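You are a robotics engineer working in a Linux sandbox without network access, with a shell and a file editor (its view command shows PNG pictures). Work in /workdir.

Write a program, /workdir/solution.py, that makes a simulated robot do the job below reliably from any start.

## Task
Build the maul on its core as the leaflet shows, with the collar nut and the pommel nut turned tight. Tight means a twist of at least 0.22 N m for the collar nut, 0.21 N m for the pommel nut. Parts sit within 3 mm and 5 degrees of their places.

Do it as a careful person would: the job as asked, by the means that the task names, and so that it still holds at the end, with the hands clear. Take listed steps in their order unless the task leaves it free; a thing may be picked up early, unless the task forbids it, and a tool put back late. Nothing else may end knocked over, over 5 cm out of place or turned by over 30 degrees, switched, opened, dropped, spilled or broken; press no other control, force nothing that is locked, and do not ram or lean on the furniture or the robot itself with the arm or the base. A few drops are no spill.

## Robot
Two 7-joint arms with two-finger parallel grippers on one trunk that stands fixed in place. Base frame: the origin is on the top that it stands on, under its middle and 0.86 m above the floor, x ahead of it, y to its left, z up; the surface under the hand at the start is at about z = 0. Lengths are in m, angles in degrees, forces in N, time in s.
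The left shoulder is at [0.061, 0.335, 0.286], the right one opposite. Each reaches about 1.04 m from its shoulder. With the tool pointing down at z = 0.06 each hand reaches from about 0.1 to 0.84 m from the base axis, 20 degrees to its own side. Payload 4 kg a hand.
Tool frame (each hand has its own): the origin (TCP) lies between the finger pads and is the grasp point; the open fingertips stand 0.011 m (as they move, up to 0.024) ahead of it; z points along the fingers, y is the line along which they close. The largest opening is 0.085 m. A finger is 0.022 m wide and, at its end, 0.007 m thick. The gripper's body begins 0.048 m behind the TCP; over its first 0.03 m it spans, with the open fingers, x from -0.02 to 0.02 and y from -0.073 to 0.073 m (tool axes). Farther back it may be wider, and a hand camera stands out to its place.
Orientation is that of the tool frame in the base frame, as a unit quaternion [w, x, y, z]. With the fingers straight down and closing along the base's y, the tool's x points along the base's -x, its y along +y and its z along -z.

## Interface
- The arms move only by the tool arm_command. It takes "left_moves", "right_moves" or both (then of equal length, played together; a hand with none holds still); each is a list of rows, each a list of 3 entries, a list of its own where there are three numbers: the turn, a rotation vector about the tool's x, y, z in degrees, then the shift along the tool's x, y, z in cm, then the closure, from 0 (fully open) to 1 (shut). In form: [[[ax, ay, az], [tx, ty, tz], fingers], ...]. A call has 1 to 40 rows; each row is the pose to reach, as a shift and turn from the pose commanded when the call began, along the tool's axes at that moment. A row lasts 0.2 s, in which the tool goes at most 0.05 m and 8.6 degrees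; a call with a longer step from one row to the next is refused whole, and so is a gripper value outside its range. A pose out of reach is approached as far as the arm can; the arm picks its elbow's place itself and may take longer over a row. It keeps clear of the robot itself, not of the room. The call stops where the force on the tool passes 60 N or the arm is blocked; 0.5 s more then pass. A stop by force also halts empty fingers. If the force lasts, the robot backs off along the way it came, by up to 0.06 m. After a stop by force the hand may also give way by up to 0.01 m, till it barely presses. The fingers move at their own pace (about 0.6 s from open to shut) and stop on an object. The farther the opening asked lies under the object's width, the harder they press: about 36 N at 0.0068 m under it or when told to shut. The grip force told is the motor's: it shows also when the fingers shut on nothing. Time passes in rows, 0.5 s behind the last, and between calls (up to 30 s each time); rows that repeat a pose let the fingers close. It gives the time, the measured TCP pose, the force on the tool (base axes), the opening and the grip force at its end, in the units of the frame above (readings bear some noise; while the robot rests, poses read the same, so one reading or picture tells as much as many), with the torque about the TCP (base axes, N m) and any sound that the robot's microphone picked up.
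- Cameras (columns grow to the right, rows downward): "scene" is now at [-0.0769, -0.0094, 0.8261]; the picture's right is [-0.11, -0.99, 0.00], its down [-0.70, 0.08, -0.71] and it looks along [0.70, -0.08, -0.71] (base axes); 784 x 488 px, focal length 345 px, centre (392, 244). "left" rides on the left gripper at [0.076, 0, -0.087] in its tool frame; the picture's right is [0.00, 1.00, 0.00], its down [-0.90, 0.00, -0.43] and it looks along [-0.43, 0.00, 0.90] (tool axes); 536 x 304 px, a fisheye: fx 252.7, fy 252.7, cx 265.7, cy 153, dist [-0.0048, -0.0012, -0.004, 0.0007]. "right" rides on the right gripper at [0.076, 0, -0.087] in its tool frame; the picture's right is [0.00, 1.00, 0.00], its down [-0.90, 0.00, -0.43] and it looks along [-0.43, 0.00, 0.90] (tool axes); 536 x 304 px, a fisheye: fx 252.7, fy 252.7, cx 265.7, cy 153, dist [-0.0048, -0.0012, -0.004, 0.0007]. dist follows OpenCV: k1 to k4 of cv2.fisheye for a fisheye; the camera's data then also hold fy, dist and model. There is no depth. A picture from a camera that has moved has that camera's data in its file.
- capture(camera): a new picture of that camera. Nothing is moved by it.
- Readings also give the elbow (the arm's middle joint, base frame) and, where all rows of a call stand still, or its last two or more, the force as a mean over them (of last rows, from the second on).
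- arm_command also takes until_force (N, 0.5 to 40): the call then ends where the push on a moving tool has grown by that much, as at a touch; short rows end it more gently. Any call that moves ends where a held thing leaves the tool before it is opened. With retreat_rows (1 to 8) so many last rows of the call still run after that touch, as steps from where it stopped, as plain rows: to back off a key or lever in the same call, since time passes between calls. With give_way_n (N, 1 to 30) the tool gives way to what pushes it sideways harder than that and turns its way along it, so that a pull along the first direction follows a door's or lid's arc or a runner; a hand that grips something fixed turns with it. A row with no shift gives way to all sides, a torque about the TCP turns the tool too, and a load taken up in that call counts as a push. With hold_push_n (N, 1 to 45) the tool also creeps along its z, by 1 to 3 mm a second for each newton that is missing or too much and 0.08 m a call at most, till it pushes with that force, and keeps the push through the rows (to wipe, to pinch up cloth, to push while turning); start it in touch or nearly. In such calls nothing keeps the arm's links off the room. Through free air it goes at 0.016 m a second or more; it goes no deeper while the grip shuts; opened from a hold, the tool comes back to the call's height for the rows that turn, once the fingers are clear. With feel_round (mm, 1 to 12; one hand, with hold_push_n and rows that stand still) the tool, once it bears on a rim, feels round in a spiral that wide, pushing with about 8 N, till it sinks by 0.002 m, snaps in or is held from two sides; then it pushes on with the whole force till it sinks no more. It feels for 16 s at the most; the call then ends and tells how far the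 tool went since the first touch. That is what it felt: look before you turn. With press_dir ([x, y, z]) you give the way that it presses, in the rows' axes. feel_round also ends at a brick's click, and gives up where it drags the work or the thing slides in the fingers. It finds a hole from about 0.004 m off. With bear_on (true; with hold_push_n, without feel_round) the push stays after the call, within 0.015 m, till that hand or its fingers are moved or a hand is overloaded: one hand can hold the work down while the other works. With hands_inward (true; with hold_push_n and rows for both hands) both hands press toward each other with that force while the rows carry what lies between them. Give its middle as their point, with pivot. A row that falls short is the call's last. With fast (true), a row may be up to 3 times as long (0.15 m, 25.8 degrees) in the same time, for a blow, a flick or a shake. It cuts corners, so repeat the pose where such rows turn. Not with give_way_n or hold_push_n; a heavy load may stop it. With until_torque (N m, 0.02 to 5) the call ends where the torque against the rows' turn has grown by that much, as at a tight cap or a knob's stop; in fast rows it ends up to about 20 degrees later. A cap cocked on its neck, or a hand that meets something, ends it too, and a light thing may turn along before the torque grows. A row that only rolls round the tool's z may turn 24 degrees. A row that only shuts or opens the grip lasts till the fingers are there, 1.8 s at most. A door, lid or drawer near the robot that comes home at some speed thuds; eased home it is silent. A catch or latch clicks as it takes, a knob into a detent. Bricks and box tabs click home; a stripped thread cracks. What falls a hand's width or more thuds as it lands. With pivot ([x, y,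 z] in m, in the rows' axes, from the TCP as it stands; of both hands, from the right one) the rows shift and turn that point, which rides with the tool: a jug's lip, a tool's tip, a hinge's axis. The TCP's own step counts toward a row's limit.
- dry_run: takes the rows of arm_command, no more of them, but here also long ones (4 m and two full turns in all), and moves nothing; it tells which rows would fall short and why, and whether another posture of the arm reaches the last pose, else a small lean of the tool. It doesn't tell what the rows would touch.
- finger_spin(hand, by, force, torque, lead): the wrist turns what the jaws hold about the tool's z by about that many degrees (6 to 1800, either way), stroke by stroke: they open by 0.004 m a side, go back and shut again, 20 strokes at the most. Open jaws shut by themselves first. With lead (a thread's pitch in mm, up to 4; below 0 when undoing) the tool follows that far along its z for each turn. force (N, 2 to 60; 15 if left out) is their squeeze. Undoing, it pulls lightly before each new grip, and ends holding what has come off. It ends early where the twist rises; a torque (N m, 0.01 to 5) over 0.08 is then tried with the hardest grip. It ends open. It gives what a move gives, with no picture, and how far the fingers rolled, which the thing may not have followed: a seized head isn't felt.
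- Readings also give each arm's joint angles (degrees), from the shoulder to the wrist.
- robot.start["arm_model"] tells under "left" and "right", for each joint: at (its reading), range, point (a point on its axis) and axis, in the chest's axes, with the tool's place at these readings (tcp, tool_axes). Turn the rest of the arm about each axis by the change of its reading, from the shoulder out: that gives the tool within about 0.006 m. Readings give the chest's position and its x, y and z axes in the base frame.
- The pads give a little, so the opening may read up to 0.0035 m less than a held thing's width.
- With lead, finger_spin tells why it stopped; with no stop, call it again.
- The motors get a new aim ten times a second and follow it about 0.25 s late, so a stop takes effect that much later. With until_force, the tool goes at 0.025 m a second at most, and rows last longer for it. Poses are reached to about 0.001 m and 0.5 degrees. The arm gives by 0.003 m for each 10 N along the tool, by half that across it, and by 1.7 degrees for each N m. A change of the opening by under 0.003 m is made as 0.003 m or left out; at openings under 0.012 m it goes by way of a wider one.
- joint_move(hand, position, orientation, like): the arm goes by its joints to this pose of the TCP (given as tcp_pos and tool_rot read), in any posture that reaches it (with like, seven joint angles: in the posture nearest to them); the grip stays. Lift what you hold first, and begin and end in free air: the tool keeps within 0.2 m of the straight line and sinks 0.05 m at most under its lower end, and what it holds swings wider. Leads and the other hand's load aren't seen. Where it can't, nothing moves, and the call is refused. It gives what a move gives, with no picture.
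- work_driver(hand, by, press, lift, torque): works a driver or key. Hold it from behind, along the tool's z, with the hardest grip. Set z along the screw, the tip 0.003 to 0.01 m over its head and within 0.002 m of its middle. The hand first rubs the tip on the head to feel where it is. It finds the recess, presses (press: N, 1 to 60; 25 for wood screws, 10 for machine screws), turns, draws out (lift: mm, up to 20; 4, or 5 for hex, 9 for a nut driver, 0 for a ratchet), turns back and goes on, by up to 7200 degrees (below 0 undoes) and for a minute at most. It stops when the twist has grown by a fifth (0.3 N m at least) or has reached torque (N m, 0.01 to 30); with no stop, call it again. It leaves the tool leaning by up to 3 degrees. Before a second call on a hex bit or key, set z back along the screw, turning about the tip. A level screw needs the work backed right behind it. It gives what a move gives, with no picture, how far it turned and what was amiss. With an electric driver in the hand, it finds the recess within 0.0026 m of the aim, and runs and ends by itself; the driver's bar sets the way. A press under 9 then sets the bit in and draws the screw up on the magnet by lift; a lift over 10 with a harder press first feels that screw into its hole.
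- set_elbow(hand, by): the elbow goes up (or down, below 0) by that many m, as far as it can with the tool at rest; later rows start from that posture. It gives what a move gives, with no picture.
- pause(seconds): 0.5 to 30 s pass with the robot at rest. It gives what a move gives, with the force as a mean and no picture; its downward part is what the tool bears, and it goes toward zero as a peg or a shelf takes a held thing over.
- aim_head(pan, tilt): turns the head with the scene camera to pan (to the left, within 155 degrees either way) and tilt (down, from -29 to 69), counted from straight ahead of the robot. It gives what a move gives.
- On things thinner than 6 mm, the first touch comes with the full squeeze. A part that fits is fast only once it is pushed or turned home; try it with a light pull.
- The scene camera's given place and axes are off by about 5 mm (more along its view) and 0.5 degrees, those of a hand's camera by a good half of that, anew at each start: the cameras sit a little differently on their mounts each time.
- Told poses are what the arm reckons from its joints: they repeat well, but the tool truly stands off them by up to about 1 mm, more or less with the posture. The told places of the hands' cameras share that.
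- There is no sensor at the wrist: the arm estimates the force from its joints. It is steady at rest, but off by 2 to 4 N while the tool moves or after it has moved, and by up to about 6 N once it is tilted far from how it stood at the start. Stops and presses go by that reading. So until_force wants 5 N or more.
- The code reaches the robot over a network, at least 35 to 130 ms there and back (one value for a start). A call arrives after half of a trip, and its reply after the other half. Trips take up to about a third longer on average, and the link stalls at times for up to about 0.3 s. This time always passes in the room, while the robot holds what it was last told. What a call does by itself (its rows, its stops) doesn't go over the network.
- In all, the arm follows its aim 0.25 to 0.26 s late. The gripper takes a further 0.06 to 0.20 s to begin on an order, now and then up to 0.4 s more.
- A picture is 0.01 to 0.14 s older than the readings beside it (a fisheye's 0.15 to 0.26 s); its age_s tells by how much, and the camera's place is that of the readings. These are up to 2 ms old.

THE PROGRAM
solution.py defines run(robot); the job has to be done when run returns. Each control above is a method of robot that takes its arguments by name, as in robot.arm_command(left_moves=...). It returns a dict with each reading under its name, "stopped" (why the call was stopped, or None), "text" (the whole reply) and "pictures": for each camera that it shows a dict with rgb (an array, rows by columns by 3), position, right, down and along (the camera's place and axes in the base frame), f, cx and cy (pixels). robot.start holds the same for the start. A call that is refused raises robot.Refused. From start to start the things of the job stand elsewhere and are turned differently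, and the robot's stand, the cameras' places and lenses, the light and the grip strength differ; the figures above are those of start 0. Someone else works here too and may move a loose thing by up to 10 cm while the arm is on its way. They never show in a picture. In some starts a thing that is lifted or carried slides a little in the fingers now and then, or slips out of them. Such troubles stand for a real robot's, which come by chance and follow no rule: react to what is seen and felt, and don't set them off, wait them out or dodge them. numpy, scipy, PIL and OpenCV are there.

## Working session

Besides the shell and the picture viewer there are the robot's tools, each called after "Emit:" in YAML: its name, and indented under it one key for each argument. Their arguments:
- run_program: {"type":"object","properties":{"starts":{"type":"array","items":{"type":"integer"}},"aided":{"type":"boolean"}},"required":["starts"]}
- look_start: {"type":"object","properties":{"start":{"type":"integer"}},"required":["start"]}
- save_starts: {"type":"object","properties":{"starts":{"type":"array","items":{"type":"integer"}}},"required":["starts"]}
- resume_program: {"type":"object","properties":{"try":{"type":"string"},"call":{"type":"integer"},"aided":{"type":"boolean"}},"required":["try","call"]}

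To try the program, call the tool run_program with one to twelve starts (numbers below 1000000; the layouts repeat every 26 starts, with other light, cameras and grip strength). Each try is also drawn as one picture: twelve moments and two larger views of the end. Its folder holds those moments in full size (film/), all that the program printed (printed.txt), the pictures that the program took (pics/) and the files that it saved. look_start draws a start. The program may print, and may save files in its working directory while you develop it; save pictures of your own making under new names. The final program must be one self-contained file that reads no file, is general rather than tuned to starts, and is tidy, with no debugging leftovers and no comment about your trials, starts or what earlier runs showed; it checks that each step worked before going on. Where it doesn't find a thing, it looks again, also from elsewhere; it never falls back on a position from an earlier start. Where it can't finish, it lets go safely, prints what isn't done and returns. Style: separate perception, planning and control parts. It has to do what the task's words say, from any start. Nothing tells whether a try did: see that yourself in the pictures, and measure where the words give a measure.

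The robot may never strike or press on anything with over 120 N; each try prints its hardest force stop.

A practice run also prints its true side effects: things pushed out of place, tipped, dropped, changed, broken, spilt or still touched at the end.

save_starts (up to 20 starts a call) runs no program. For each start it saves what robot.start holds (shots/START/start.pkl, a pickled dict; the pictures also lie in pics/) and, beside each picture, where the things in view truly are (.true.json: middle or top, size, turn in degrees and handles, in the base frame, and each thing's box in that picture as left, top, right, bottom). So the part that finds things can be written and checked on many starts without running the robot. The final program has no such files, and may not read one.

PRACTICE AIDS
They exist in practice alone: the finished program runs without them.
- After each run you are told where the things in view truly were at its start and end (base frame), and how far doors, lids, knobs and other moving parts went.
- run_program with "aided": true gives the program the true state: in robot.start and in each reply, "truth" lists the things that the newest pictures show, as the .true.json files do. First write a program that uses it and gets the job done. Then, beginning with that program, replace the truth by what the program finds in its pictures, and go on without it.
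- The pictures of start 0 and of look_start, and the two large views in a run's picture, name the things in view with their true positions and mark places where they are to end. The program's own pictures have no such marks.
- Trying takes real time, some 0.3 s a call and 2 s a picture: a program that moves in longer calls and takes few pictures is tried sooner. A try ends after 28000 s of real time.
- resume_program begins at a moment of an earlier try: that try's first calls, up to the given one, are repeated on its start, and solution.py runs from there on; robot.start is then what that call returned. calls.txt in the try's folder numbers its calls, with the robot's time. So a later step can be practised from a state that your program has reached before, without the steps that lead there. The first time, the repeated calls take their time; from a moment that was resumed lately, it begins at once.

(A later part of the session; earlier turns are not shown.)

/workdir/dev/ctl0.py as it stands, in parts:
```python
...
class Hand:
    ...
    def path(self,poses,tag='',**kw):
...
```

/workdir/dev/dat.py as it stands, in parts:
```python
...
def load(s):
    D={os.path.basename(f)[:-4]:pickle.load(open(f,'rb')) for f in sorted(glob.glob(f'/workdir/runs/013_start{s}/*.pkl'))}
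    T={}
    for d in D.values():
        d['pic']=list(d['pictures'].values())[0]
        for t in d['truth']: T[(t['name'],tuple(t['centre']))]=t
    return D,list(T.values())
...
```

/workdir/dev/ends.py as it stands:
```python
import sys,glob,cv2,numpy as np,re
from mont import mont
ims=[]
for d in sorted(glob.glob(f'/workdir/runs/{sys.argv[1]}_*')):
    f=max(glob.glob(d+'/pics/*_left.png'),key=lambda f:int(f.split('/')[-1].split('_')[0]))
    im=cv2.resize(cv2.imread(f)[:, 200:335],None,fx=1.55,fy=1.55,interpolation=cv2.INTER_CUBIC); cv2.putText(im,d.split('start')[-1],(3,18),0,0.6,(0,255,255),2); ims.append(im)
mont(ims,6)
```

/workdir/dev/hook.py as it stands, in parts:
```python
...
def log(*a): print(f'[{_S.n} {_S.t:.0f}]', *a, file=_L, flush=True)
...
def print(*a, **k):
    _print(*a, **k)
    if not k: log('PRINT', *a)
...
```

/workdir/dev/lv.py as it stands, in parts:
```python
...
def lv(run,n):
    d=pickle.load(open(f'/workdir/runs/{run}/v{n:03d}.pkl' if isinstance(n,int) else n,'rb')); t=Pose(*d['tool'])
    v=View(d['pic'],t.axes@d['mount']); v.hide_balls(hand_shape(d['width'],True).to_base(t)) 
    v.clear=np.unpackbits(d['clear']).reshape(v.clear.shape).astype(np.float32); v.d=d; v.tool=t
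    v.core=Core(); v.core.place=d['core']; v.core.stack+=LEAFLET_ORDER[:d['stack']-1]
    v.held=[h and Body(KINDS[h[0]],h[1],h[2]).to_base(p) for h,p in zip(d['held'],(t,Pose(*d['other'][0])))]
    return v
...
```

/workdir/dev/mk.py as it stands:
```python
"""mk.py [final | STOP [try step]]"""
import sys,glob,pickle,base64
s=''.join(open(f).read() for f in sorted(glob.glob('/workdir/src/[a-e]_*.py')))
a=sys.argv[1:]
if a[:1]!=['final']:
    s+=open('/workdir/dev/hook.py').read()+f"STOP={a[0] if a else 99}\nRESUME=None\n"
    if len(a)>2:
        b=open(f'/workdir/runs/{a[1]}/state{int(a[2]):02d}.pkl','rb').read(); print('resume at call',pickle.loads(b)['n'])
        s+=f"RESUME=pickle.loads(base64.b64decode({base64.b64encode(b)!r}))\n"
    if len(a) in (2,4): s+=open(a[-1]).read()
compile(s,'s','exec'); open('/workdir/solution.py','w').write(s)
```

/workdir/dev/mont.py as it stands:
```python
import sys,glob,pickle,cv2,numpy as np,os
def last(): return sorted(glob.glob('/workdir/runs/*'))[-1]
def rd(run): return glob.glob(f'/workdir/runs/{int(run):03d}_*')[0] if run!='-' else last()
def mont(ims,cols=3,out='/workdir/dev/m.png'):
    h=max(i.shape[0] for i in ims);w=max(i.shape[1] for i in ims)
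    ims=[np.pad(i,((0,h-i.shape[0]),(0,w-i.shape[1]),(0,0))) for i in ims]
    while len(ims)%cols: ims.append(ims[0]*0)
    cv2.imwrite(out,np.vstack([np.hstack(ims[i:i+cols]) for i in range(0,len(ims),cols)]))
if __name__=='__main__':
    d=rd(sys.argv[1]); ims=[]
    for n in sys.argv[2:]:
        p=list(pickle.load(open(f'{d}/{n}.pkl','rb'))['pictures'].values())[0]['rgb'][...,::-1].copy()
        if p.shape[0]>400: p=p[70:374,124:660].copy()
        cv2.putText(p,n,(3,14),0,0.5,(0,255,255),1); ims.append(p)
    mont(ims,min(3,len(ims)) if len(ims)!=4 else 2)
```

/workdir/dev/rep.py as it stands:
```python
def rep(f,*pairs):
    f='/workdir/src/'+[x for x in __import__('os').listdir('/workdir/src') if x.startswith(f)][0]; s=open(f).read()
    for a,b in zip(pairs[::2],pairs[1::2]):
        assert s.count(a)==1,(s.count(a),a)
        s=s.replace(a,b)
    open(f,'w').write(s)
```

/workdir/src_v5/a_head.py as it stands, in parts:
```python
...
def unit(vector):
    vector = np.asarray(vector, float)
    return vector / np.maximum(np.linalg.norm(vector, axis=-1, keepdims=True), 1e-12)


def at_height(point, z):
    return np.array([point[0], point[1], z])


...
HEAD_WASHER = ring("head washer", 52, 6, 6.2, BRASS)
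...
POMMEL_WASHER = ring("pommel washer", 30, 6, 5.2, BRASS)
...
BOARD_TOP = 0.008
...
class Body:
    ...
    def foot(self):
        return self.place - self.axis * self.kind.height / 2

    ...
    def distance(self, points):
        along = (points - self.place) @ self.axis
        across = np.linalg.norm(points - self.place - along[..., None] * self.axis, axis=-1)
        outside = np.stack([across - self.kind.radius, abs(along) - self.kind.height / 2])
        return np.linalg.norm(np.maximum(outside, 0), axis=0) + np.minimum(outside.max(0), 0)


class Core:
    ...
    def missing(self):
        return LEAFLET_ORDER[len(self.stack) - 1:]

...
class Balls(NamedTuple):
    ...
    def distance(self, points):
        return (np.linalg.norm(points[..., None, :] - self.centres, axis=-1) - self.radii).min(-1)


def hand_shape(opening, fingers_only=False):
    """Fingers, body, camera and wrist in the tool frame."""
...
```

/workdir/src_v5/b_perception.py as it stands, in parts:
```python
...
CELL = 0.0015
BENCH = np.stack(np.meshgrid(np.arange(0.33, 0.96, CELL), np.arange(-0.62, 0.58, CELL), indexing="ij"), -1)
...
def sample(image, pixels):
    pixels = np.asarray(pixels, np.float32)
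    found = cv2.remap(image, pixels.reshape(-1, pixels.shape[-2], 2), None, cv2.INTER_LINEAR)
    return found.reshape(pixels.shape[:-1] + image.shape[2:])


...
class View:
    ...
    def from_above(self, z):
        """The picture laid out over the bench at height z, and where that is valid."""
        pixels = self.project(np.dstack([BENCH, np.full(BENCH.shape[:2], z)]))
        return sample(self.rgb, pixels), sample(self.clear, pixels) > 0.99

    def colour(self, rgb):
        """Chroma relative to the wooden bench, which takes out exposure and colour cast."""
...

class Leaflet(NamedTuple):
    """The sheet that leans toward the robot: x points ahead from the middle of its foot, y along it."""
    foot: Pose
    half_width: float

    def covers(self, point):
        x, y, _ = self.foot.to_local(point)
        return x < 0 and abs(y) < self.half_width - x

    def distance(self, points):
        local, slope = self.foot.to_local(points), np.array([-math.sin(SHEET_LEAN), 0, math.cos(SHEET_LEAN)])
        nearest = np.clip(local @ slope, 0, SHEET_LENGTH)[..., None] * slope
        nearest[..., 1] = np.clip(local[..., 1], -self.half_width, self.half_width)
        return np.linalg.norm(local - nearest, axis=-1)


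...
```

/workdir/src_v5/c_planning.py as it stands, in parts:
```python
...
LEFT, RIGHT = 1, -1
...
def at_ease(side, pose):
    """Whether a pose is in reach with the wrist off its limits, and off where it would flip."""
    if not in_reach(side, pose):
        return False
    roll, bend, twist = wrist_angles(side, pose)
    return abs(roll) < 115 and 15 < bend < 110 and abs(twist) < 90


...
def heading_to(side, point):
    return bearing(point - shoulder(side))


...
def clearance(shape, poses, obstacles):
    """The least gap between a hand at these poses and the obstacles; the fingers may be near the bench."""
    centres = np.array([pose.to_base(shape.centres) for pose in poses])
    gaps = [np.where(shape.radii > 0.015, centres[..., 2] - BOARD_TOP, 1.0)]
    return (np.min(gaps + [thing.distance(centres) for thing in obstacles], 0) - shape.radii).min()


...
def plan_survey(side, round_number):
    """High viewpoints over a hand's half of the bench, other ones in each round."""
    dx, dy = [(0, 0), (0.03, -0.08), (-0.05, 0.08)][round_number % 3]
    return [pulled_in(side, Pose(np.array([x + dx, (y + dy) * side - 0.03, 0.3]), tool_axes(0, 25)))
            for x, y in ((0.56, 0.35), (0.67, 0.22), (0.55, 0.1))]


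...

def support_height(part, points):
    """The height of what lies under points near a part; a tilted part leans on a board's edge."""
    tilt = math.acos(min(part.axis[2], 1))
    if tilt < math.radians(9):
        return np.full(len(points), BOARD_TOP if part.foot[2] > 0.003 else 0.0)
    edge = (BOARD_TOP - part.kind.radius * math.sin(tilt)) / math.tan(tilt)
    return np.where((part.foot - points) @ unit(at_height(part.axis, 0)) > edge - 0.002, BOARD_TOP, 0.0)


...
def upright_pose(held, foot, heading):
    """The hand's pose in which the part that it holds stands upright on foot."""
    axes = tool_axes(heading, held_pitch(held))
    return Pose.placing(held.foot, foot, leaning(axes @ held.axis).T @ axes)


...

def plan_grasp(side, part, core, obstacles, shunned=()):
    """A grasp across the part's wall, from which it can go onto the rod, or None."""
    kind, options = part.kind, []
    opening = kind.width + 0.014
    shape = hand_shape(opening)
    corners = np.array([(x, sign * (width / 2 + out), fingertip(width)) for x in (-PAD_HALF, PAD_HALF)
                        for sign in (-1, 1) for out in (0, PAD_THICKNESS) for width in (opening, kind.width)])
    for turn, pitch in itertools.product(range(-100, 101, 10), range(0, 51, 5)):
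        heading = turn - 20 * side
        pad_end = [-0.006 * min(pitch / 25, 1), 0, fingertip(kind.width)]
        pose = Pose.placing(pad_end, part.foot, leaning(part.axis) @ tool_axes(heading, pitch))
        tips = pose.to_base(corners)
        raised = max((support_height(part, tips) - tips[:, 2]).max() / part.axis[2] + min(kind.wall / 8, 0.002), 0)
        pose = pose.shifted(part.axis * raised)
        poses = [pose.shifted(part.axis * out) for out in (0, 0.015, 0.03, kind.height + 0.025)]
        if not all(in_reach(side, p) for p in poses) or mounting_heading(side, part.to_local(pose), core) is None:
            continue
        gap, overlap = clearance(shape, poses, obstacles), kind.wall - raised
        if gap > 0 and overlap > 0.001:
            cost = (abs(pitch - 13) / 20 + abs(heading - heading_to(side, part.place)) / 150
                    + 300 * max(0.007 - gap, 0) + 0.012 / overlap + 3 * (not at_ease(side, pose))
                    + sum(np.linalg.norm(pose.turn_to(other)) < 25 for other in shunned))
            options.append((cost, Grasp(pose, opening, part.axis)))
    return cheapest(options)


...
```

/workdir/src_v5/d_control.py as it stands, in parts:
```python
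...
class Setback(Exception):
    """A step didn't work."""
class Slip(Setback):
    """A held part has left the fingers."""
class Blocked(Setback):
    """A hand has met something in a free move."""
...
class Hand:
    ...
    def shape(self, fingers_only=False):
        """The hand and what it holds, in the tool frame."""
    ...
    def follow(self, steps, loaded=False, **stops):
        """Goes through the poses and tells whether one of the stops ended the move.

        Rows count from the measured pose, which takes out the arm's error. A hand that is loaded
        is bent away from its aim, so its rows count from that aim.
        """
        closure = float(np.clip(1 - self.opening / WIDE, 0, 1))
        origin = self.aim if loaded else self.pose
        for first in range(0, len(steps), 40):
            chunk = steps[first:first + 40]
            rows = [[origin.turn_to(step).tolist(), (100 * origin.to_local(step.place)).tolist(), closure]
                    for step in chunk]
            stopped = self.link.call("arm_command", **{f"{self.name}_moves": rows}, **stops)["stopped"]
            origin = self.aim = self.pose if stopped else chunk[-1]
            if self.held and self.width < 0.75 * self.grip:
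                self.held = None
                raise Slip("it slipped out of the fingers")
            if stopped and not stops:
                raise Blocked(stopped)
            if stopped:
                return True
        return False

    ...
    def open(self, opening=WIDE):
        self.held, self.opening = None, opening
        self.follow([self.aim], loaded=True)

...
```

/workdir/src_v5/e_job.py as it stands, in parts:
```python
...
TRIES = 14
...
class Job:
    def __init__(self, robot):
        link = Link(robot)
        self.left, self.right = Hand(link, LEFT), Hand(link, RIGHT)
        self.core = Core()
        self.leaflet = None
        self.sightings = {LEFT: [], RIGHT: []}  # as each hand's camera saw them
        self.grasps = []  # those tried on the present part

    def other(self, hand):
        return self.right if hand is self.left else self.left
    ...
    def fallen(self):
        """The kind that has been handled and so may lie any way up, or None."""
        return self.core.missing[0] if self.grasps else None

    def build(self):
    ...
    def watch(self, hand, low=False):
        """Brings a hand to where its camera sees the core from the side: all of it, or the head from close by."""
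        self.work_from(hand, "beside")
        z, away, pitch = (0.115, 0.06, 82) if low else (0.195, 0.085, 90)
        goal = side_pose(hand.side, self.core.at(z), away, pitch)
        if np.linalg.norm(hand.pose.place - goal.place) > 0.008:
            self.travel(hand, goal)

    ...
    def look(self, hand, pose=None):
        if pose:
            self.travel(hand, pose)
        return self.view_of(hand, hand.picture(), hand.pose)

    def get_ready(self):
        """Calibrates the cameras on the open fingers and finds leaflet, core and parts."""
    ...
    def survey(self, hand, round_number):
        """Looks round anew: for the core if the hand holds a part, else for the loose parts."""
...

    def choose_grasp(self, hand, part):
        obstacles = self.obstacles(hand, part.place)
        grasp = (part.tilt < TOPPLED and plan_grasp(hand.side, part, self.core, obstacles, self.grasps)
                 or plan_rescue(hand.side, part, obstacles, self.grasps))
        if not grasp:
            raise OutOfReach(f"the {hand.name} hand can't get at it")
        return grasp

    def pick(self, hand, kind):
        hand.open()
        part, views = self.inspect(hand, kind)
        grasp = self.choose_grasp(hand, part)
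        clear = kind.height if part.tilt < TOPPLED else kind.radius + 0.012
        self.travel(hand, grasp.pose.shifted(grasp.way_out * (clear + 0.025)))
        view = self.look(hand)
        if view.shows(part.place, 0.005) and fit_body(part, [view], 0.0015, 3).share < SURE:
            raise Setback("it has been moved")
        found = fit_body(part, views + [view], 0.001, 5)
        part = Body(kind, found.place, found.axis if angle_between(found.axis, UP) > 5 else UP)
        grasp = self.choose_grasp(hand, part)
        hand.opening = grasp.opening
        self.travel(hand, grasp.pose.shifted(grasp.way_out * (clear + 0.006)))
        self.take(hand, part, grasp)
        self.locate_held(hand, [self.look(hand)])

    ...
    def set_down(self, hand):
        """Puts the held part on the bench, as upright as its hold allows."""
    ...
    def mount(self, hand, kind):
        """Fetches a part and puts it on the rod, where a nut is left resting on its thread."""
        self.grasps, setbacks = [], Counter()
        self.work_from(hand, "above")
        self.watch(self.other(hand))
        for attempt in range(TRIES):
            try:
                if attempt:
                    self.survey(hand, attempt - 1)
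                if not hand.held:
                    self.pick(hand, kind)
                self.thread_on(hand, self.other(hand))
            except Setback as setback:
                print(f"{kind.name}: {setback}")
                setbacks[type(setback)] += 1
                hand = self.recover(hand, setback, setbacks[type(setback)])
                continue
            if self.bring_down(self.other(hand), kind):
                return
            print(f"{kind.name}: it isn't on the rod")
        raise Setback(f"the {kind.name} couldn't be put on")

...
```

```bash
cd /workdir/dev; python3 ends.py 028; cat hook.py; cat off.py; ls ../runs | tail -14
```

```text
# ---------------- DEV HOOKS
import pickle, time, base64, traceback, sys, zlib
np.set_printoptions(suppress=True, linewidth=220, precision=2)
_L = open('log.txt', 'w')
class _S: verbose = 0; sh = []; n = 0; truth = []; job = None; pic = 0; t = 0; all = {}
def log(*a): print(f'[{_S.n} {_S.t:.0f}]', *a, file=_L, flush=True)
_print = print
def _true(place, name=None):
    c = [t for t in _S.truth if name is None or t['name'] == name]
    return min(c, key=lambda t: np.linalg.norm(t['centre'] - place), default=None)
def _cmp(b):
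    t = _true(b.place, b.kind.name); tl = math.degrees(math.acos(min(1, b.axis[2])))
    return f"{b.kind.name} {b.place*1e3} tilt {tl:.1f}" + (f" ERR {(b.place - t['centre'])*1e3} ttilt {t['tilt']}" if t else '')
_call = Link.call
def call(self, control, **k):
    if control == 'set_elbow': _q = np.round(self.readings[k['hand'] + '_joint angles']); _p = self.readings[k['hand'] + '_tcp_pos']
    r = _call(self, control, **k); _S.n += 1; _S.t = self.readings['time']
    if r.get('truth'): _S.truth = r['truth']
    ex = [l for l in r['text'].split('\n') if not l.startswith(('time', 'left_', 'right_', 'chest', 'head p', 'left joints', 'right joints'))]
    if control == 'set_elbow': log('   elbow', k['hand'], _q, np.round(self.readings[k['hand'] + '_joint angles']), 'tcp moved', (np.array(self.readings[k['hand'] + '_tcp_pos']) - _p) * 1e3)
    if ex and control not in ('capture', 'pause'): log('   *', control, [x for x in k if 'moves' in x or 'until' in x], ' | '.join(ex).replace("the force on the tool changed by as much as was asked; the commanded pose now lies on the row's line, as far along as the tool got", 'TOUCH')[:200])
    c = _true(np.zeros(3), 'maul core') if r.get('truth') else None
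    if c and (_S.verbose or 2 <= c['tilt'] < 60):
        near = [f"{t['name']} {np.array(t['centre'])*1e3} {t['tilt']}" for t in _S.truth if t is not c and level_distance(t['centre'], c['centre']) < 0.03][-2:]
        log('   CORE', control, np.array(c['centre']) * 1e3, 'tilt', c['tilt'], near if _S.verbose else '')
    return r
Link.call = call
def wrap(owner, name, after=None, before=None):
    f = getattr(owner, name) if owner else globals()[name]
    def g(*a, **k):
        if before: before(*a, **k)
        r = f(*a, **k)
        if after: after(r, *a, **k)
        return r
    setattr(owner, name, g) if owner else globals().__setitem__(name, g)
def _view(v, job, hand, picture, pose):
    _S.pic += 1; v.id = _S.pic
    who = [f.name for f in traceback.extract_stack() if f.name not in ('g', 'look', '_view', '<listcomp>')][-2:]
    o = job.other(hand)
    d = dict(pic=picture, tool=tuple(pose), mount=hand.mount_error, width=hand.width, truth=_S.truth, who=who, side=hand.side, clear=np.packbits(v.clear > 0), n=_S.n,
             other=(tuple(o.pose), o.width, o.posture), core=job.core.place, stack=len(job.core.stack), held=[h.held and (h.held.kind.name, h.held.place, h.held.axis) for h in (hand, o)])
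    pickle.dump(d, open(f'v{_S.pic:03d}.pkl', 'wb'))
wrap(Job, 'view_of', _view)
def _fit(r, body, views, *a, **k):
    who = sys._getframe(2).f_code.co_name
    if who in ('fit_at', 'turned') or who == '<genexpr>': _S.sh.append(r.share)
    if who in ('pick', 'reach_nut'): log(' ', who, [getattr(v, 'id', 0) for v in views], f'{r.share:.2f}', _cmp(Body(body.kind, r.place, r.axis)), 'moved', (r.place - body.place) * 1e3)
wrap(None, 'fit_body', _fit)
def _fu(r, bodies, views, *a):
    who = sys._getframe(2).f_code.co_name; t = _true(np.zeros(3), 'maul core')
    if who in ('locate_tip', 'side_view'): log(' ', who, [getattr(v, 'id', 0) for v in views], f'{r.share:.2f}', r.place * 1e3, 'ERR', t and (bodies[-1].place + r.place - t['centre'])[:2] * 1e3, t and t['tilt'])
wrap(None, 'fit_upright', _fu)
def _pg(r, side, part, *a):
    if r:
        h = part.to_local(r.pose); log('  grasp pitch', round(math.degrees(math.atan2(h.axis[0], -h.axis[2]))), 'head', round(math.degrees(math.atan2(r.pose.axes[1, 0], r.pose.axes[0, 0]))), 'foot', h.foot * 1e3)
wrap(None, 'plan_grasp', _pg); wrap(None, 'plan_rescue', lambda r, *a: (log('  PRINT rescue', bool(r)), _pg(r, *a)))
wrap(None, 'plan_set_down', lambda r, s, st, held, *a: log('  set_down', r and _cmp(held.to_base(r))))
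wrap(Job, 'inspect', lambda r, *a: log('  inspect', [v.id for v in r[1]], _cmp(r[0])))
wrap(Hand, 'feel', lambda r, h, pose, **k: log('  feel', h.name, r, 'off', (h.pose.place - pose.place) * 1e3, 'F', h.reading('force'), h.held and _cmp(h.held.to_base(h.pose))))
wrap(Hand, 'shut_on', lambda r, h, kind: log('  shut', h.name, r, h.width, h.reading('grip_force'), 'q', h.reading('joint angles').round()))
def _hr(r, kind, core, w, e):
    t = _true(core.at(core.top + 0.03), kind.name); log('  gap', r and round(r * 1e3, 1), 'true', t and f"{(t['foot_top_z'][0] - core.top) * 1e3:.0f} tilt {t['tilt']} {(t['centre'] - core.place)[:2] * 1e3}", 'view', w.id, 'shares', np.array([_S.sh[-1], max(_S.sh[:-1], default=0)])); _S.sh=[]
wrap(None, 'find_on_rod', _hr)
def _fh(r, e, v, s=None): log('  locate_held', [x.id for x in (s, *v) if x], np.array(_S.sh[:3]), r and _cmp(r), 'moved', r and (r.place - e.place) * 1e3, r and round(angle_between(r.axis, e.axis))); _S.sh = []
wrap(None, 'find_held', _fh)
def _rel(name):
    j = _S.job; n = _true(j.core.at(.2), name); c = _true(j.core.at(.2), 'maul core')
    return n and c and f"rel {(n['yaw'] - c['yaw']) % 360} core {c['yaw']} {c['tilt']} z {n['foot_top_z'][0]} {n['tilt']}"
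def _tw(r, h, u):
    j = _S.job; o = j.other(h)
    if _S.tw != _S.n: log(f"  twist {r:.2f} T {-h.reading('ft_torque')[2]:.2f} turner T {o.reading('ft_torque')[2]:.2f} give {o.angle_from(o.aim):.2f} w {o.width}", _rel(j.core.missing[0].name))
    _S.tw = _S.n
_S.tw = 0
wrap(Hand, 'twist_since', _tw)
wrap(Job, 'run_down', lambda r, j, h, o, k, *a: log('  run_down', r, _rel(k.name)))
wrap(Job, 'withdraw', None, lambda j: j.core.place is not None and log('  FINAL collar', _rel('collar nut'), 'pommel', _rel('pommel nut')))
wrap(Hand, 'sound', lambda r, h, pose, *a: log('  sound', h.name, round(r * 1e3, 1), 'off', (h.pose.place - pose.place) * 1e3, 'F', h.reading('force'), h.held and _cmp(h.held.to_base(h.pose))))
wrap(Hand, 'is_in', lambda r, h, p: r or h.posture != p or log('  PRINT flipped', h.name, p, h.reading('joint angles')))
wrap(Hand, 'swing_to', lambda r, h, *a: r or log('  PRINT swing refused', h.name, a, h.reading('joint angles')))
_KINDS = {k.name: k for k in LEAFLET_ORDER + [CORE_BASE]}
def _pb(b): return (b.kind.name, b.place, b.axis)
def _ub(t): return Body(_KINDS[t[0]], t[1], t[2])
def _state(job):
    return dict(n=_S.n, core=job.core.place, stack=len(job.core.stack), leaflet=(tuple(job.leaflet.foot), job.leaflet.half_width),
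        hands=[(h.opening, h.posture, h.mount_error) for h in (job.left, job.right)],
        sight={s: [([_pb(b) for b in x.bodies.values()], {k.name: m for k, m in x.merits.items()}) for x in v] for s, v in job.sightings.items()})
def _restore(job, d):
    job.core.place = d['core']; job.core.stack = [CORE_BASE] + LEAFLET_ORDER[:d['stack'] - 1]; job.leaflet = Leaflet(Pose(*d['leaflet'][0]), d['leaflet'][1]); _S.n = d['n']
    for h, x in zip((job.left, job.right), d['hands']): h.opening, h.posture, h.mount_error = x
    for s, v in d['sight'].items():
        for bodies, merits in v:
            x = Sighting(None, [], []); x.bodies = {_KINDS[b[0]]: _ub(b) for b in bodies}; x.merits = {_KINDS[k]: m for k, m in merits.items()}; x.merit = max(merits.values()); job.sightings[s].append(x)
_S.step = 0
def stepper(name):
    f = getattr(Job, name)
    def g(job, *a):
        _S.job = job; _S.step += 1
        if RESUME and _S.step < RESUME['step']: return
        if RESUME and _S.step == RESUME['step']: _restore(job, RESUME)
        if _S.step > STOP: raise Setback('dev stop')
        if _S.step > 1: pickle.dump(dict(_state(job), step=_S.step), open(f'state{_S.step:02d}.pkl', 'wb'))
        log('STEP', _S.step, name, a and a[1].name, time.strftime('%H:%M:%S'))
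        return f(job, *a)
    setattr(Job, name, g)
for _n in ('get_ready', 'mount', 'screw_home'): stepper(_n)
def print(*a, **k):
    _print(*a, **k)
    if not k: log('PRINT', *a)
_run = run
def run(robot):
    try: _run(robot)
    except Exception: log('CRASH', traceback.format_exc()); _print('CRASH')
    log('END', time.strftime('%H:%M:%S'))
import sys,types,pickle,glob,os,time
from mont import mont
for f in sorted(glob.glob('/workdir/src/[abc]_*.py')): exec(compile(open(f).read(),f,'exec'))
np.set_printoptions(suppress=True,linewidth=200,precision=1,sign=" ",floatmode="fixed",legacy='1.25')
from dat import ST,load,draw
def in_tool(v,t): return v.moved(Pose(t.to_local(v.eye),t.axes.T@v.pose.axes))
def views(s):
    D,T=load(s); V={}
    for h in 'rl':
        off=mount_error([in_tool(View(D[h+n]['pic']),Pose(*D[h+n]['tool'])) for n in ('s0','s1','s2')])
        for n,d in D.items():
            if n[0]==h:
                t=Pose(*d['tool']); V[n]=v=View(d['pic'],t.axes@off); v.tool=t; v.hide_balls(hand_shape(WIDE,True).to_base(t))
    return V,T
027_start70
027_start73
028_start116
028_start117
028_start118
028_start119
028_start120
028_start121
028_start122
028_start123
028_start124
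028_start125
028_start126
028_start127
```

View /workdir/dev/m.png

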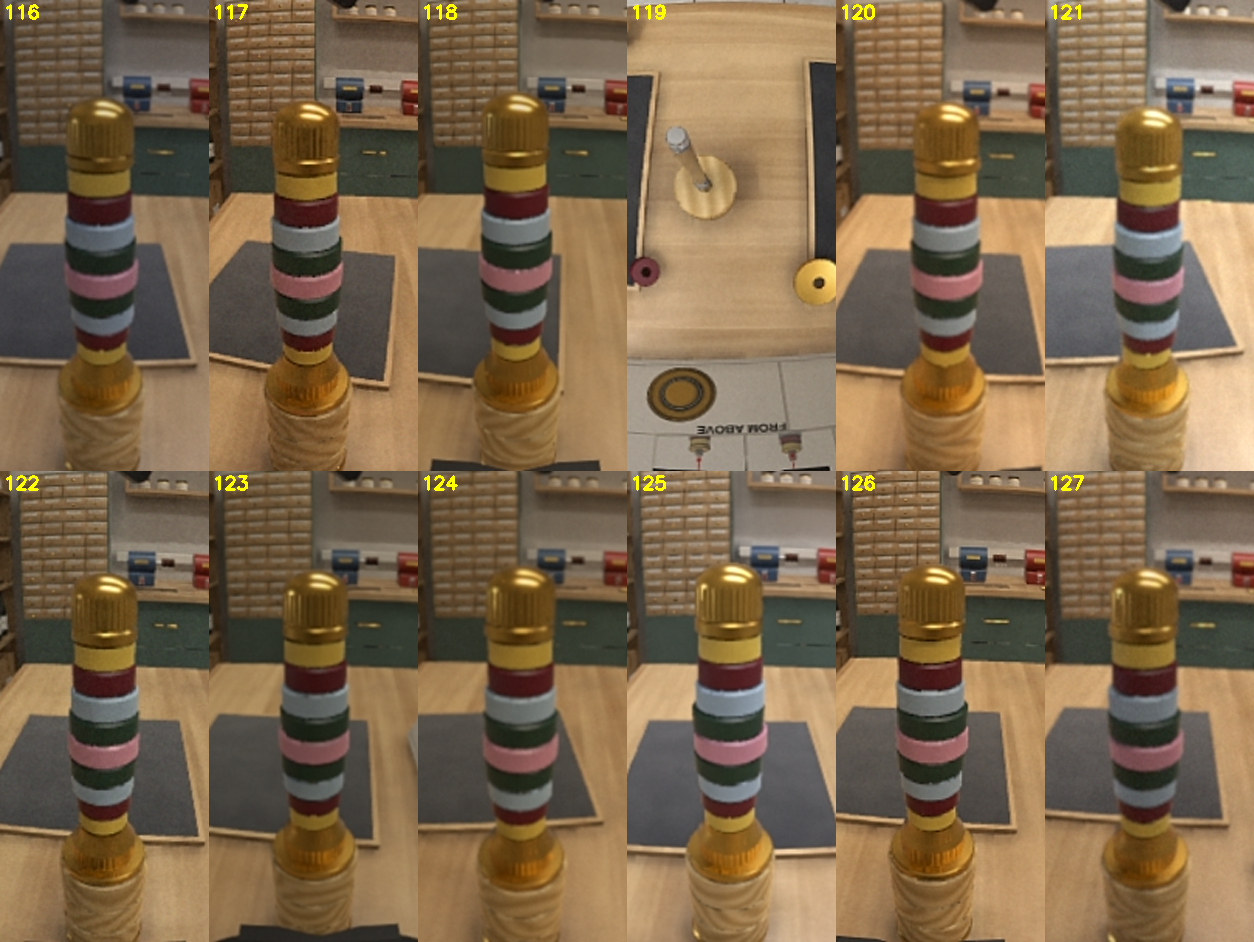

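```bash
cd /workdir/dev; cat rep.py lv.py pl.py mont.py; cat ../runs/028_start116/printed.txt; ls ../runs/026_start42/*.pkl | wc -l
```

```text
def rep(f,*pairs):
    f='/workdir/src/'+[x for x in __import__('os').listdir('/workdir/src') if x.startswith(f)][0]; s=open(f).read()
    for a,b in zip(pairs[::2],pairs[1::2]):
        assert s.count(a)==1,(s.count(a),a)
        s=s.replace(a,b)
    open(f,'w').write(s)
from off import *
KINDS={k.name:k for k in LEAFLET_ORDER}
def lv(run,n):
    d=pickle.load(open(f'/workdir/runs/{run}/v{n:03d}.pkl' if isinstance(n,int) else n,'rb')); t=Pose(*d['tool'])
    v=View(d['pic'],t.axes@d['mount']); v.hide_balls(hand_shape(d['width'],True).to_base(t)) 
    v.clear=np.unpackbits(d['clear']).reshape(v.clear.shape).astype(np.float32); v.d=d; v.tool=t
    v.core=Core(); v.core.place=d['core']; v.core.stack+=LEAFLET_ORDER[:d['stack']-1]
    v.held=[h and Body(KINDS[h[0]],h[1],h[2]).to_base(p) for h,p in zip(d['held'],(t,Pose(*d['other'][0])))]
    return v
if __name__=='__main__':
    ims=[]; run=sys.argv[1]
    for a in sys.argv[2:]:
        if '_' in a: run=a; continue
        v=lv(run,int(a)); p=v.rgb[...,::-1].copy(); p[cv2.morphologyEx(v.clear,cv2.MORPH_GRADIENT,np.ones((2,2)))>0]=(255,0,255)
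        cv2.putText(p,f"{run} {a} {v.d['who'][-1]}",(3,14),0,0.5,(0,255,255),1); ims.append(p)
    mont(ims,min(3,len(ims)) if len(ims)!=4 else 2)
import glob,sys
run,a,b=sys.argv[1],int(sys.argv[2]),int(sys.argv[3])
P=sorted((int(f.split('/')[-1].split('_')[0]),f.split('_')[-1][0]) for f in glob.glob(f'/workdir/runs/{run}/pics/*.png'))
print(run,' '.join(f'{n}{h}' for n,h in P if a<=n<=b))
import sys,glob,pickle,cv2,numpy as np,os
def last(): return sorted(glob.glob('/workdir/runs/*'))[-1]
def rd(run): return glob.glob(f'/workdir/runs/{int(run):03d}_*')[0] if run!='-' else last()
def mont(ims,cols=3,out='/workdir/dev/m.png'):
    h=max(i.shape[0] for i in ims);w=max(i.shape[1] for i in ims)
    ims=[np.pad(i,((0,h-i.shape[0]),(0,w-i.shape[1]),(0,0))) for i in ims]
    while len(ims)%cols: ims.append(ims[0]*0)
    cv2.imwrite(out,np.vstack([np.hstack(ims[i:i+cols]) for i in range(0,len(ims),cols)]))
if __name__=='__main__':
    d=rd(sys.argv[1]); ims=[]
    for n in sys.argv[2:]:
        p=list(pickle.load(open(f'{d}/{n}.pkl','rb'))['pictures'].values())[0]['rgb'][...,::-1].copy()
        if p.shape[0]>400: p=p[70:374,124:660].copy()
        cv2.putText(p,n,(3,14),0,0.5,(0,255,255),1); ims.append(p)
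    mont(ims,min(3,len(ims)) if len(ims)!=4 else 2)
blue grip ring: it has been moved
pommel washer: stopped in row 1 (right hand): the held thing left the tool; the commanded pose is now the measured one
pommel washer: the fingers missed it
pommel washer: the fingers missed it
pommel washer: it slipped out of the fingers
pommel washer: none is where one was expected
pommel washer: the fingers missed it
pommel washer: the fingers missed it
The maul is built and both nuts are tight.
78
```

```bash
cd /workdir/dev; cat > t38.py <<'E'
from lv import *
def find_boards(views):
    mats = np.zeros(BENCH.shape[:2], bool)
    for view in views:
        plan, valid = view.from_above(BOARD_TOP)
        dark = valid & (view.colour(cv2.medianBlur(plan, 5)) < [-0.12, -0.22, -0.3]).all(-1)
        mats |= ndimage.binary_propagation(ndimage.minimum_filter(dark, 27), mask=dark)
    return ndimage.distance_transform_edt(~mats) * CELL < 0.009
ims=[]
runs=sorted(glob.glob('/workdir/runs/02[0-7]_*'))
import random; random.seed(int(sys.argv[1])); random.shuffle(runs)
for r in runs:
    fs=sorted(glob.glob(r+'/v*.pkl')); random.shuffle(fs)
    for f in fs[:40]:
        d=pickle.load(open(f,'rb'))
        if d['who'][-1]=='pick':
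            n=int(f[-7:-4]); run=r.split('/')[-1]
            V=[lv(run,k) for k in (n-2,n-1)]
            t=time.time(); m=find_boards(V); t=time.time()-t
            plan,valid=V[0].from_above(BOARD_TOP); p=plan[...,::-1].copy()
            p[cv2.morphologyEx(np.uint8(m),cv2.MORPH_GRADIENT,np.ones((2,2)))>0]=(255,0,255)
            p=p[80:400,40:400] if d['side']<0 else p[80:400,380:740]
            p=p.copy(); cv2.putText(p,f'{run} {t:.2f}',(3,14),0,0.5,(0,255,255),1); ims.append(p); break
    if len(ims)==12: break
mont(ims,4)
E
python3 t38.py 1
```

```text
(no output)
```

View /workdir/dev/m.png

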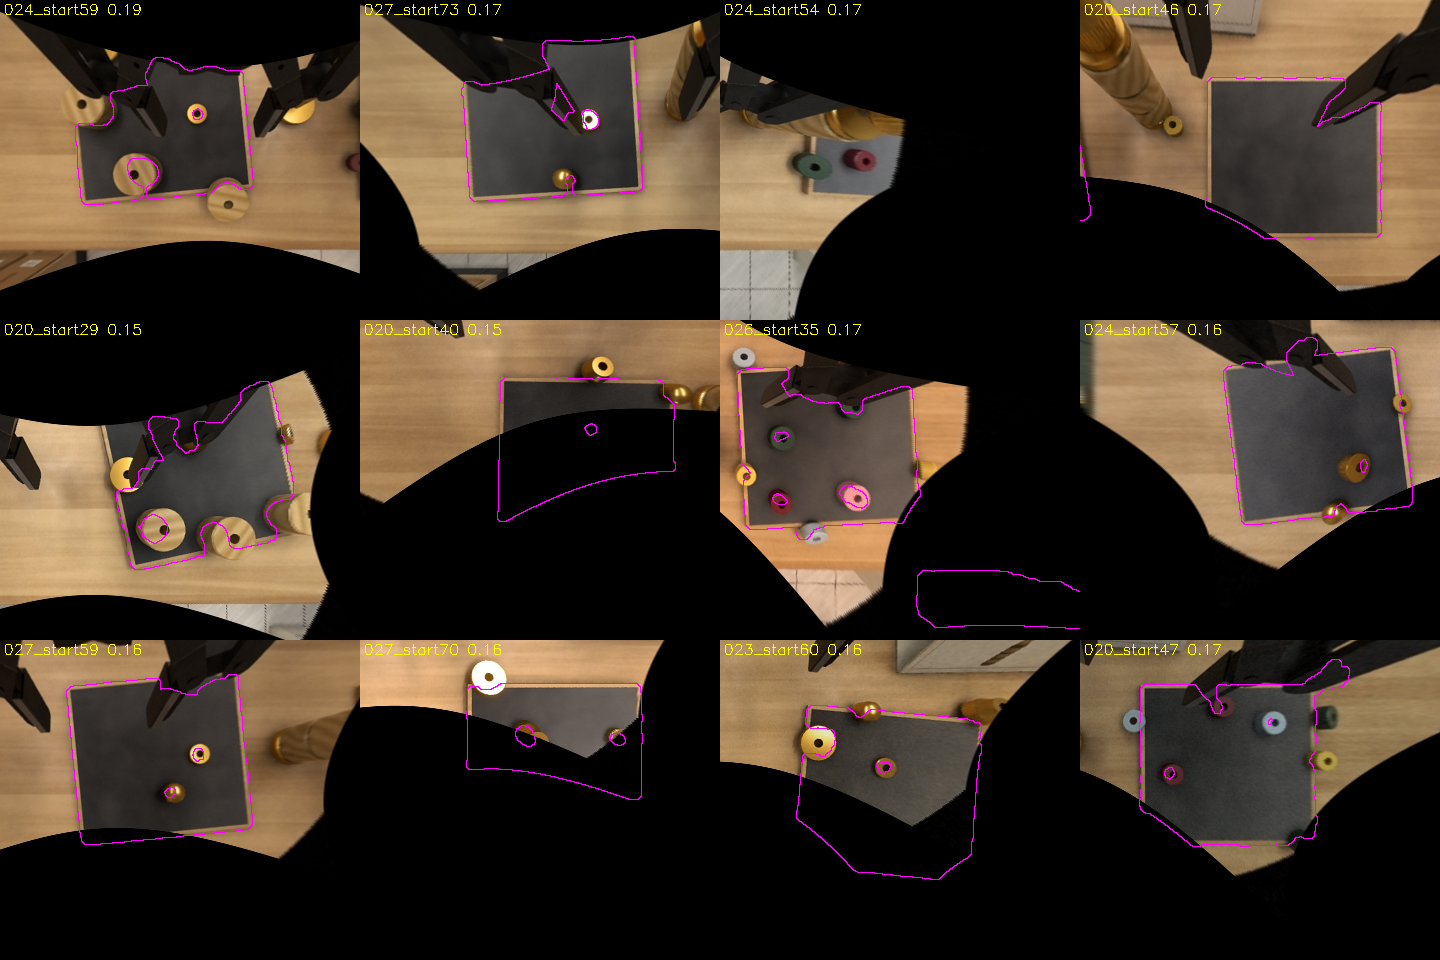

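```bash
cd /workdir/dev; cat > /tmp/e.py <<'E'
import sys; sys.path.insert(0,'/workdir/dev')
from rep import rep
rep('b','''class Leaflet(NamedTuple):''','''class Boards(NamedTuple):
    """The boards on which the parts are laid out, as a map over BENCH."""
    plan: np.ndarray

    def cover(self, points):
        return sample(self.plan, (points[:, 1::-1] - BENCH[0, 0, ::-1]) / CELL) > 0.5


def find_boards(views):
    """The boards, from their large dark mats and the narrow rims round these."""
    mats = np.zeros(BENCH.shape[:2], bool)
    for view in views:
        plan, valid = view.from_above(BOARD_TOP)
        dark = valid & (view.colour(cv2.medianBlur(plan, 5)) < [-0.12, -0.22, -0.3]).all(-1)
        mats |= ndimage.binary_propagation(ndimage.minimum_filter(dark, 27), mask=dark)
    return Boards(cv2.dilate(np.float32(mats), cv2.getStructuringElement(cv2.MORPH_ELLIPSE, (13, 13))))


class Leaflet(NamedTuple):''')
rep('c','def support_height(part, points):','def support_height(part, boards, points):',
'return np.full(len(points), BOARD_TOP if part.foot[2] > 0.003 else 0.0)','return np.where(boards.cover(points) | (part.foot[2] > 0.003), BOARD_TOP, 0.0)',
'def plan_grasp(side, part, core, obstacles, shunned=()):','def plan_grasp(side, part, boards, core, obstacles, shunned=()):',
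'''        raised = max((support_height(part, tips) - tips[:, 2]).max() / part.axis[2] + min(kind.wall / 8, 0.002), 0)
''','''        too_deep = (support_height(part, boards, tips) - tips[:, 2]).max()
        raised = max(too_deep / part.axis[2] + min(kind.wall / 8, 0.002), 0)
''')
rep('d','''                raise Blocked(stopped)
''','''                raise Slip("it slipped out of the fingers") if "left the tool" in stopped else Blocked(stopped)
''')
rep('e','''        self.grasps = []  # those tried on the present part
''','''        self.grasps = []  # those tried on the present part
        self.upset = set()  # the kinds of which a part may have come to lie any way up
''','''        """The kind that has been handled and so may lie any way up, or None."""
        return self.core.missing[0] if self.grasps else None
''','''        """The kind that is wanted next if it may lie any way up, else None."""
        return self.core.missing[0] if self.core.missing[0] in self.upset else None
''','def choose_grasp(self, hand, part):','def choose_grasp(self, hand, part, boards):',
'plan_grasp(hand.side, part, self.core,','plan_grasp(hand.side, part, boards, self.core,',
'''        grasp = self.choose_grasp(hand, part)
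        clear''','''        boards = find_boards(views)
        grasp = self.choose_grasp(hand, part, boards)
        clear''','''        grasp = self.choose_grasp(hand, part)
        hand.opening''','''        grasp = self.choose_grasp(hand, part, boards)
        hand.opening''','''        for attempt in range(TRIES):
            try:
''','''        for attempt in range(TRIES):
            if self.grasps or attempt > 2:
                self.upset.add(kind)
            try:
''')
E
python3 /tmp/e.py; grep -n "pommel\|left the tool" ../runs/028_start116/calls.txt | head; cat t17.py; cat x5.py; cat x6.py
```

```text
from off import *
import re
for blk in open('lst.txt').read().split('== ')[1:]:
    B=[];core=Core()
    K={k.name:k for k in LEAFLET_ORDER}
    for l in blk.split('\n')[1:]:
        m=re.match(r'\s+([a-z ]+) (\[.*?\]) (\[.*?\]) (\S+) (\S+)',l)
        if not m: continue
        c=np.array(eval(m[2]))
        if 'core' in m[1]: core.place=c
        elif m[1] in K: B.append((Body(K[m[1]],c,UP),float(m[5])))
    out=[]
    for side in (LEFT,RIGHT):
        P=[(b,t) for b,t in B if (b.kind in GRIP)==(side==LEFT)]
        mid=(np.max([b.place for b,t in P],0)+np.min([b.place for b,t in P],0))/2
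        for b,t in P:
            d=b.place-mid; d=np.eye(3)[np.argmax(abs(d[:2]))]*np.sign(d[np.argmax(abs(d[:2]))]); b.axis=UP*math.cos(math.radians(t))+d*math.sin(math.radians(t))
        for b,t in P:
            fixed=core.bodies(core.place)+[Leaflet(Pose(core.at(0)-[.15,0,0],np.eye(3)),.25),hand_shape(WIDE).to_base(side_pose(-side,core.at(.195),.085))]
            obs=[o for o,_ in B if o is not b]+fixed
            g=plan_grasp(side,b,core,obs); v=plan_close_views(side,b.place,obs+[b])
            sep=level_distance(*[p.to_base([.076,0,-.087]) for p in v]) if v else 0
            if g is None: out.append(f'NONE {b.kind.name} {b.place} {b.axis} core {core.place}'); continue
            h=b.to_local(g.pose); p=math.degrees(math.atan2(h.axis[0],-h.axis[2])); ov=b.kind.wall-(h.foot[2]-fingertip(b.kind.width))/-h.axis[2]
            if not at_ease(side,g.pose) or ov<0.0022 or sep<0.1: out.append(f'{at_ease(side,g.pose)} {b.kind.name[:8]} t{t:.0f} p{p:.0f} ov{ov*1e3:.1f} sep{sep:.2f}')
    out and print(blk.split()[0],out)

_lt = Job.locate_tip; _dropped = set()
def _locate_tip(job, hand, heading):
    kind = hand.held.kind
    if kind in (RAWHIDE, COLLAR_NUT, POMMEL_NUT, RED, POMMEL_WASHER) and kind.name not in _dropped and (kind is not RAWHIDE or len(job.core.stack) == 3):
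        _dropped.add(kind.name); rnd = np.random.default_rng(int(hand.pose.place[0] * 1e6))
        if kind in (RAWHIDE, POMMEL_NUT, COLLAR_NUT) or rnd.random() < 0.5:
            aside = about_up(heading) @ [-kind.radius - 0.016, 0.02 * hand.side, 0]
            steps = plan_route(hand.side, hand.pose, upright_pose(hand.held, job.core.at(ROD_TIP + 0.015) + aside, heading), hand.shape(), job.obstacles(hand))
            k = rnd.integers(min(4, len(steps) - 1), min(len(steps), 10)); o = hand.pose; held = hand.held; steps += steps[-1:] * 2
            hand.link.call('arm_command', **{f'{hand.name}_moves': [[o.turn_to(s).tolist(), (100 * o.to_local(s.place)).tolist(), 1.0 if i < k - 1 else 1 - (kind.width + 0.004) / WIDE] for i, s in enumerate(steps)]})
            hand.aim = hand.pose; hand.held = None; hand.opening = 0.0
            log('DROP', kind.name, k, len(steps) - 2, held.to_base(steps[k]).place * 1e3)
            raise Slip('injected drop')
    return _lt(job, hand, heading)
Job.locate_tip = _locate_tip

_to = Job.thread_on
def _thread_on(job, hand, helper):
    if hand.held.kind is not POMMEL_NUT: return _to(job, hand, helper)
    job.line_up(hand, helper); print('pommel ready'); job.set_down(hand); _S.skip = True
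Job.thread_on = _thread_on
_bd = Job.bring_down
Job.bring_down = lambda job, h, kind: kind is POMMEL_NUT or _bd(job, h, kind)
Job.fallen = property(lambda job: _S.kind if job.grasps else None)
def _build(job):
    job.get_ready()
    for kind in HEAD + [COLLAR_NUT]:
        _S.kind = kind; job.mount(job.right, kind)
    job.core.stack.append(COLLAR_NUT); _S.kind = POMMEL_NUT
    for i in range(2):
        _dropped.discard(POMMEL_NUT.name)
        if i: job.survey(job.right, 0)
        job.mount(job.right, POMMEL_NUT)
    raise Setback('dev')
Job.build = _build
```

```bash
cd /workdir/runs; grep -h -A1 "left the tool" 0*/log.txt | grep -v '^--' | sed 's/^\[[0-9 ]*\] *//; s/row [0-9]*/row N/' | cut -c1-130 | paste - - | sed 's/the held thing left the tool; the commanded pose[^\t]*//' | cut -c1-170 | sort | uniq -c | sort -rn | head -30
```

```text
      3 * arm_command ['right_moves'] stopped in row N (right hand): 	PRINT rawhide ring: it slipped out of the fingers
      1 * arm_command ['right_moves'] stopped in row N (right hand): 	PRINT pommel washer: it slipped out of the fingers
      1 * arm_command ['right_moves'] stopped in row N (right hand): 	PRINT pommel nut: it slipped out of the fingers
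      1 * arm_command ['right_moves'] stopped in row N (right hand): 	PRINT collar nut: it slipped out of the fingers
      1 * arm_command ['right_moves'] stopped in row N (right hand): 	PRINT On the way back, it slipped out of the fingers.
      1 * arm_command ['right_moves'] stopped in row N (right hand): 	DROP rawhide ring 6 7 [607.79 -89.72 272.  ] views 11 [([0.677, -0.145, 0.021], 0)]
      1 * arm_command ['right_moves'] heard: thud | stopped in row N (right hand): 	PRINT head washer: it slipped out of the fingers
      1 * arm_command ['right_moves'] heard: thud | stopped in row N (right hand): 	PRINT collar nut: it slipped out of the fingers
      1 * arm_command ['left_moves'] stopped in row N (left hand): 	PRINT yellow grip ring: it slipped out of the fingers
      1 * arm_command ['left_moves'] stopped in row N (left hand): 	PRINT pink grip ring: it slipped out of the fingers
      1 * arm_command ['left_moves'] heard: thud | stopped in row N (left hand): 	PRINT red grip ring: it slipped out of the fingers
      1 * arm_command ['left_moves'] heard: thud | stopped in row N (left hand): 	PRINT pink grip ring: it slipped out of the fingers
```

```bash
cd /workdir/dev; cat > /tmp/e.py <<'E'
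import sys; sys.path.insert(0,'/workdir/dev')
from rep import rep
rep('d','''raise Slip("it slipped out of the fingers") if "left the tool" in stopped else Blocked(stopped)''','''raise Slip(stopped) if "left the tool" in stopped else Blocked(stopped)''')
E
python3 /tmp/e.py; cat > x8.py <<'E'

def _build(job):
    job.get_ready(); hand = job.right; job.watch(job.left)
    m = find_boards([job.look(hand, p) for p in plan_survey(RIGHT, 0)[:2]]).plan > 0.5
    m &= (abs(BENCH - [0.68, -0.36]) < [0.18, 0.22]).all(-1)
    lab, n = ndimage.label(m); m = lab == 1 + np.argmax(np.bincount(lab.ravel())[1:])
    box = cv2.boxPoints(cv2.minAreaRect(np.float32(BENCH[m] * 1000))) / 1000; mid = box.mean(0)
    rnd = np.random.default_rng(int(job.core.place[0] * 1e6)); log('BOX', box)
    def psd(side, start, held, core, obstacles):
        for _ in range(500):
            i = rnd.integers(4); a, b = box[i], box[i - 1]; out = unit((a + b) / 2 - mid); gap = rnd.uniform(0, 0.008)
            spot = at_height(a + (b - a) * rnd.uniform(0.1, 0.9) + out * (held.kind.radius + gap), BOARD_TOP)
            pose = upright_pose(held, spot, heading_to(side, spot))
            if at_ease(side, pose) and spot[0] < 0.83 and min(t.distance(spot) for t in obstacles) > held.kind.radius + 0.02 and clearance(hand_shape(held.kind.width + 0.014), [pose], obstacles) > 0.008:
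                log('PRINT spot', spot * 1e3, 'out', out, 'gap', gap * 1e3); return pose
    globals()['plan_set_down'] = psd
    for kind in (POMMEL_WASHER,) * 4 + (HEAD_WASHER,) * 3:
        job.grasps = []
        for attempt in range(4):
            try:
                if attempt: job.survey(hand, attempt - 1)
                job.pick(hand, kind); print('got', kind.name, attempt)
            except Setback as s:
                print('FAIL', kind.name, s)
                if not hand.held: hand.open(); continue
            job.set_down(hand); hand.open(); job.survey(hand, 0); break
    raise Setback('dev')
Job.build = _build
E
python3 mk.py 99 x8.py
```

```text
(no output)
```

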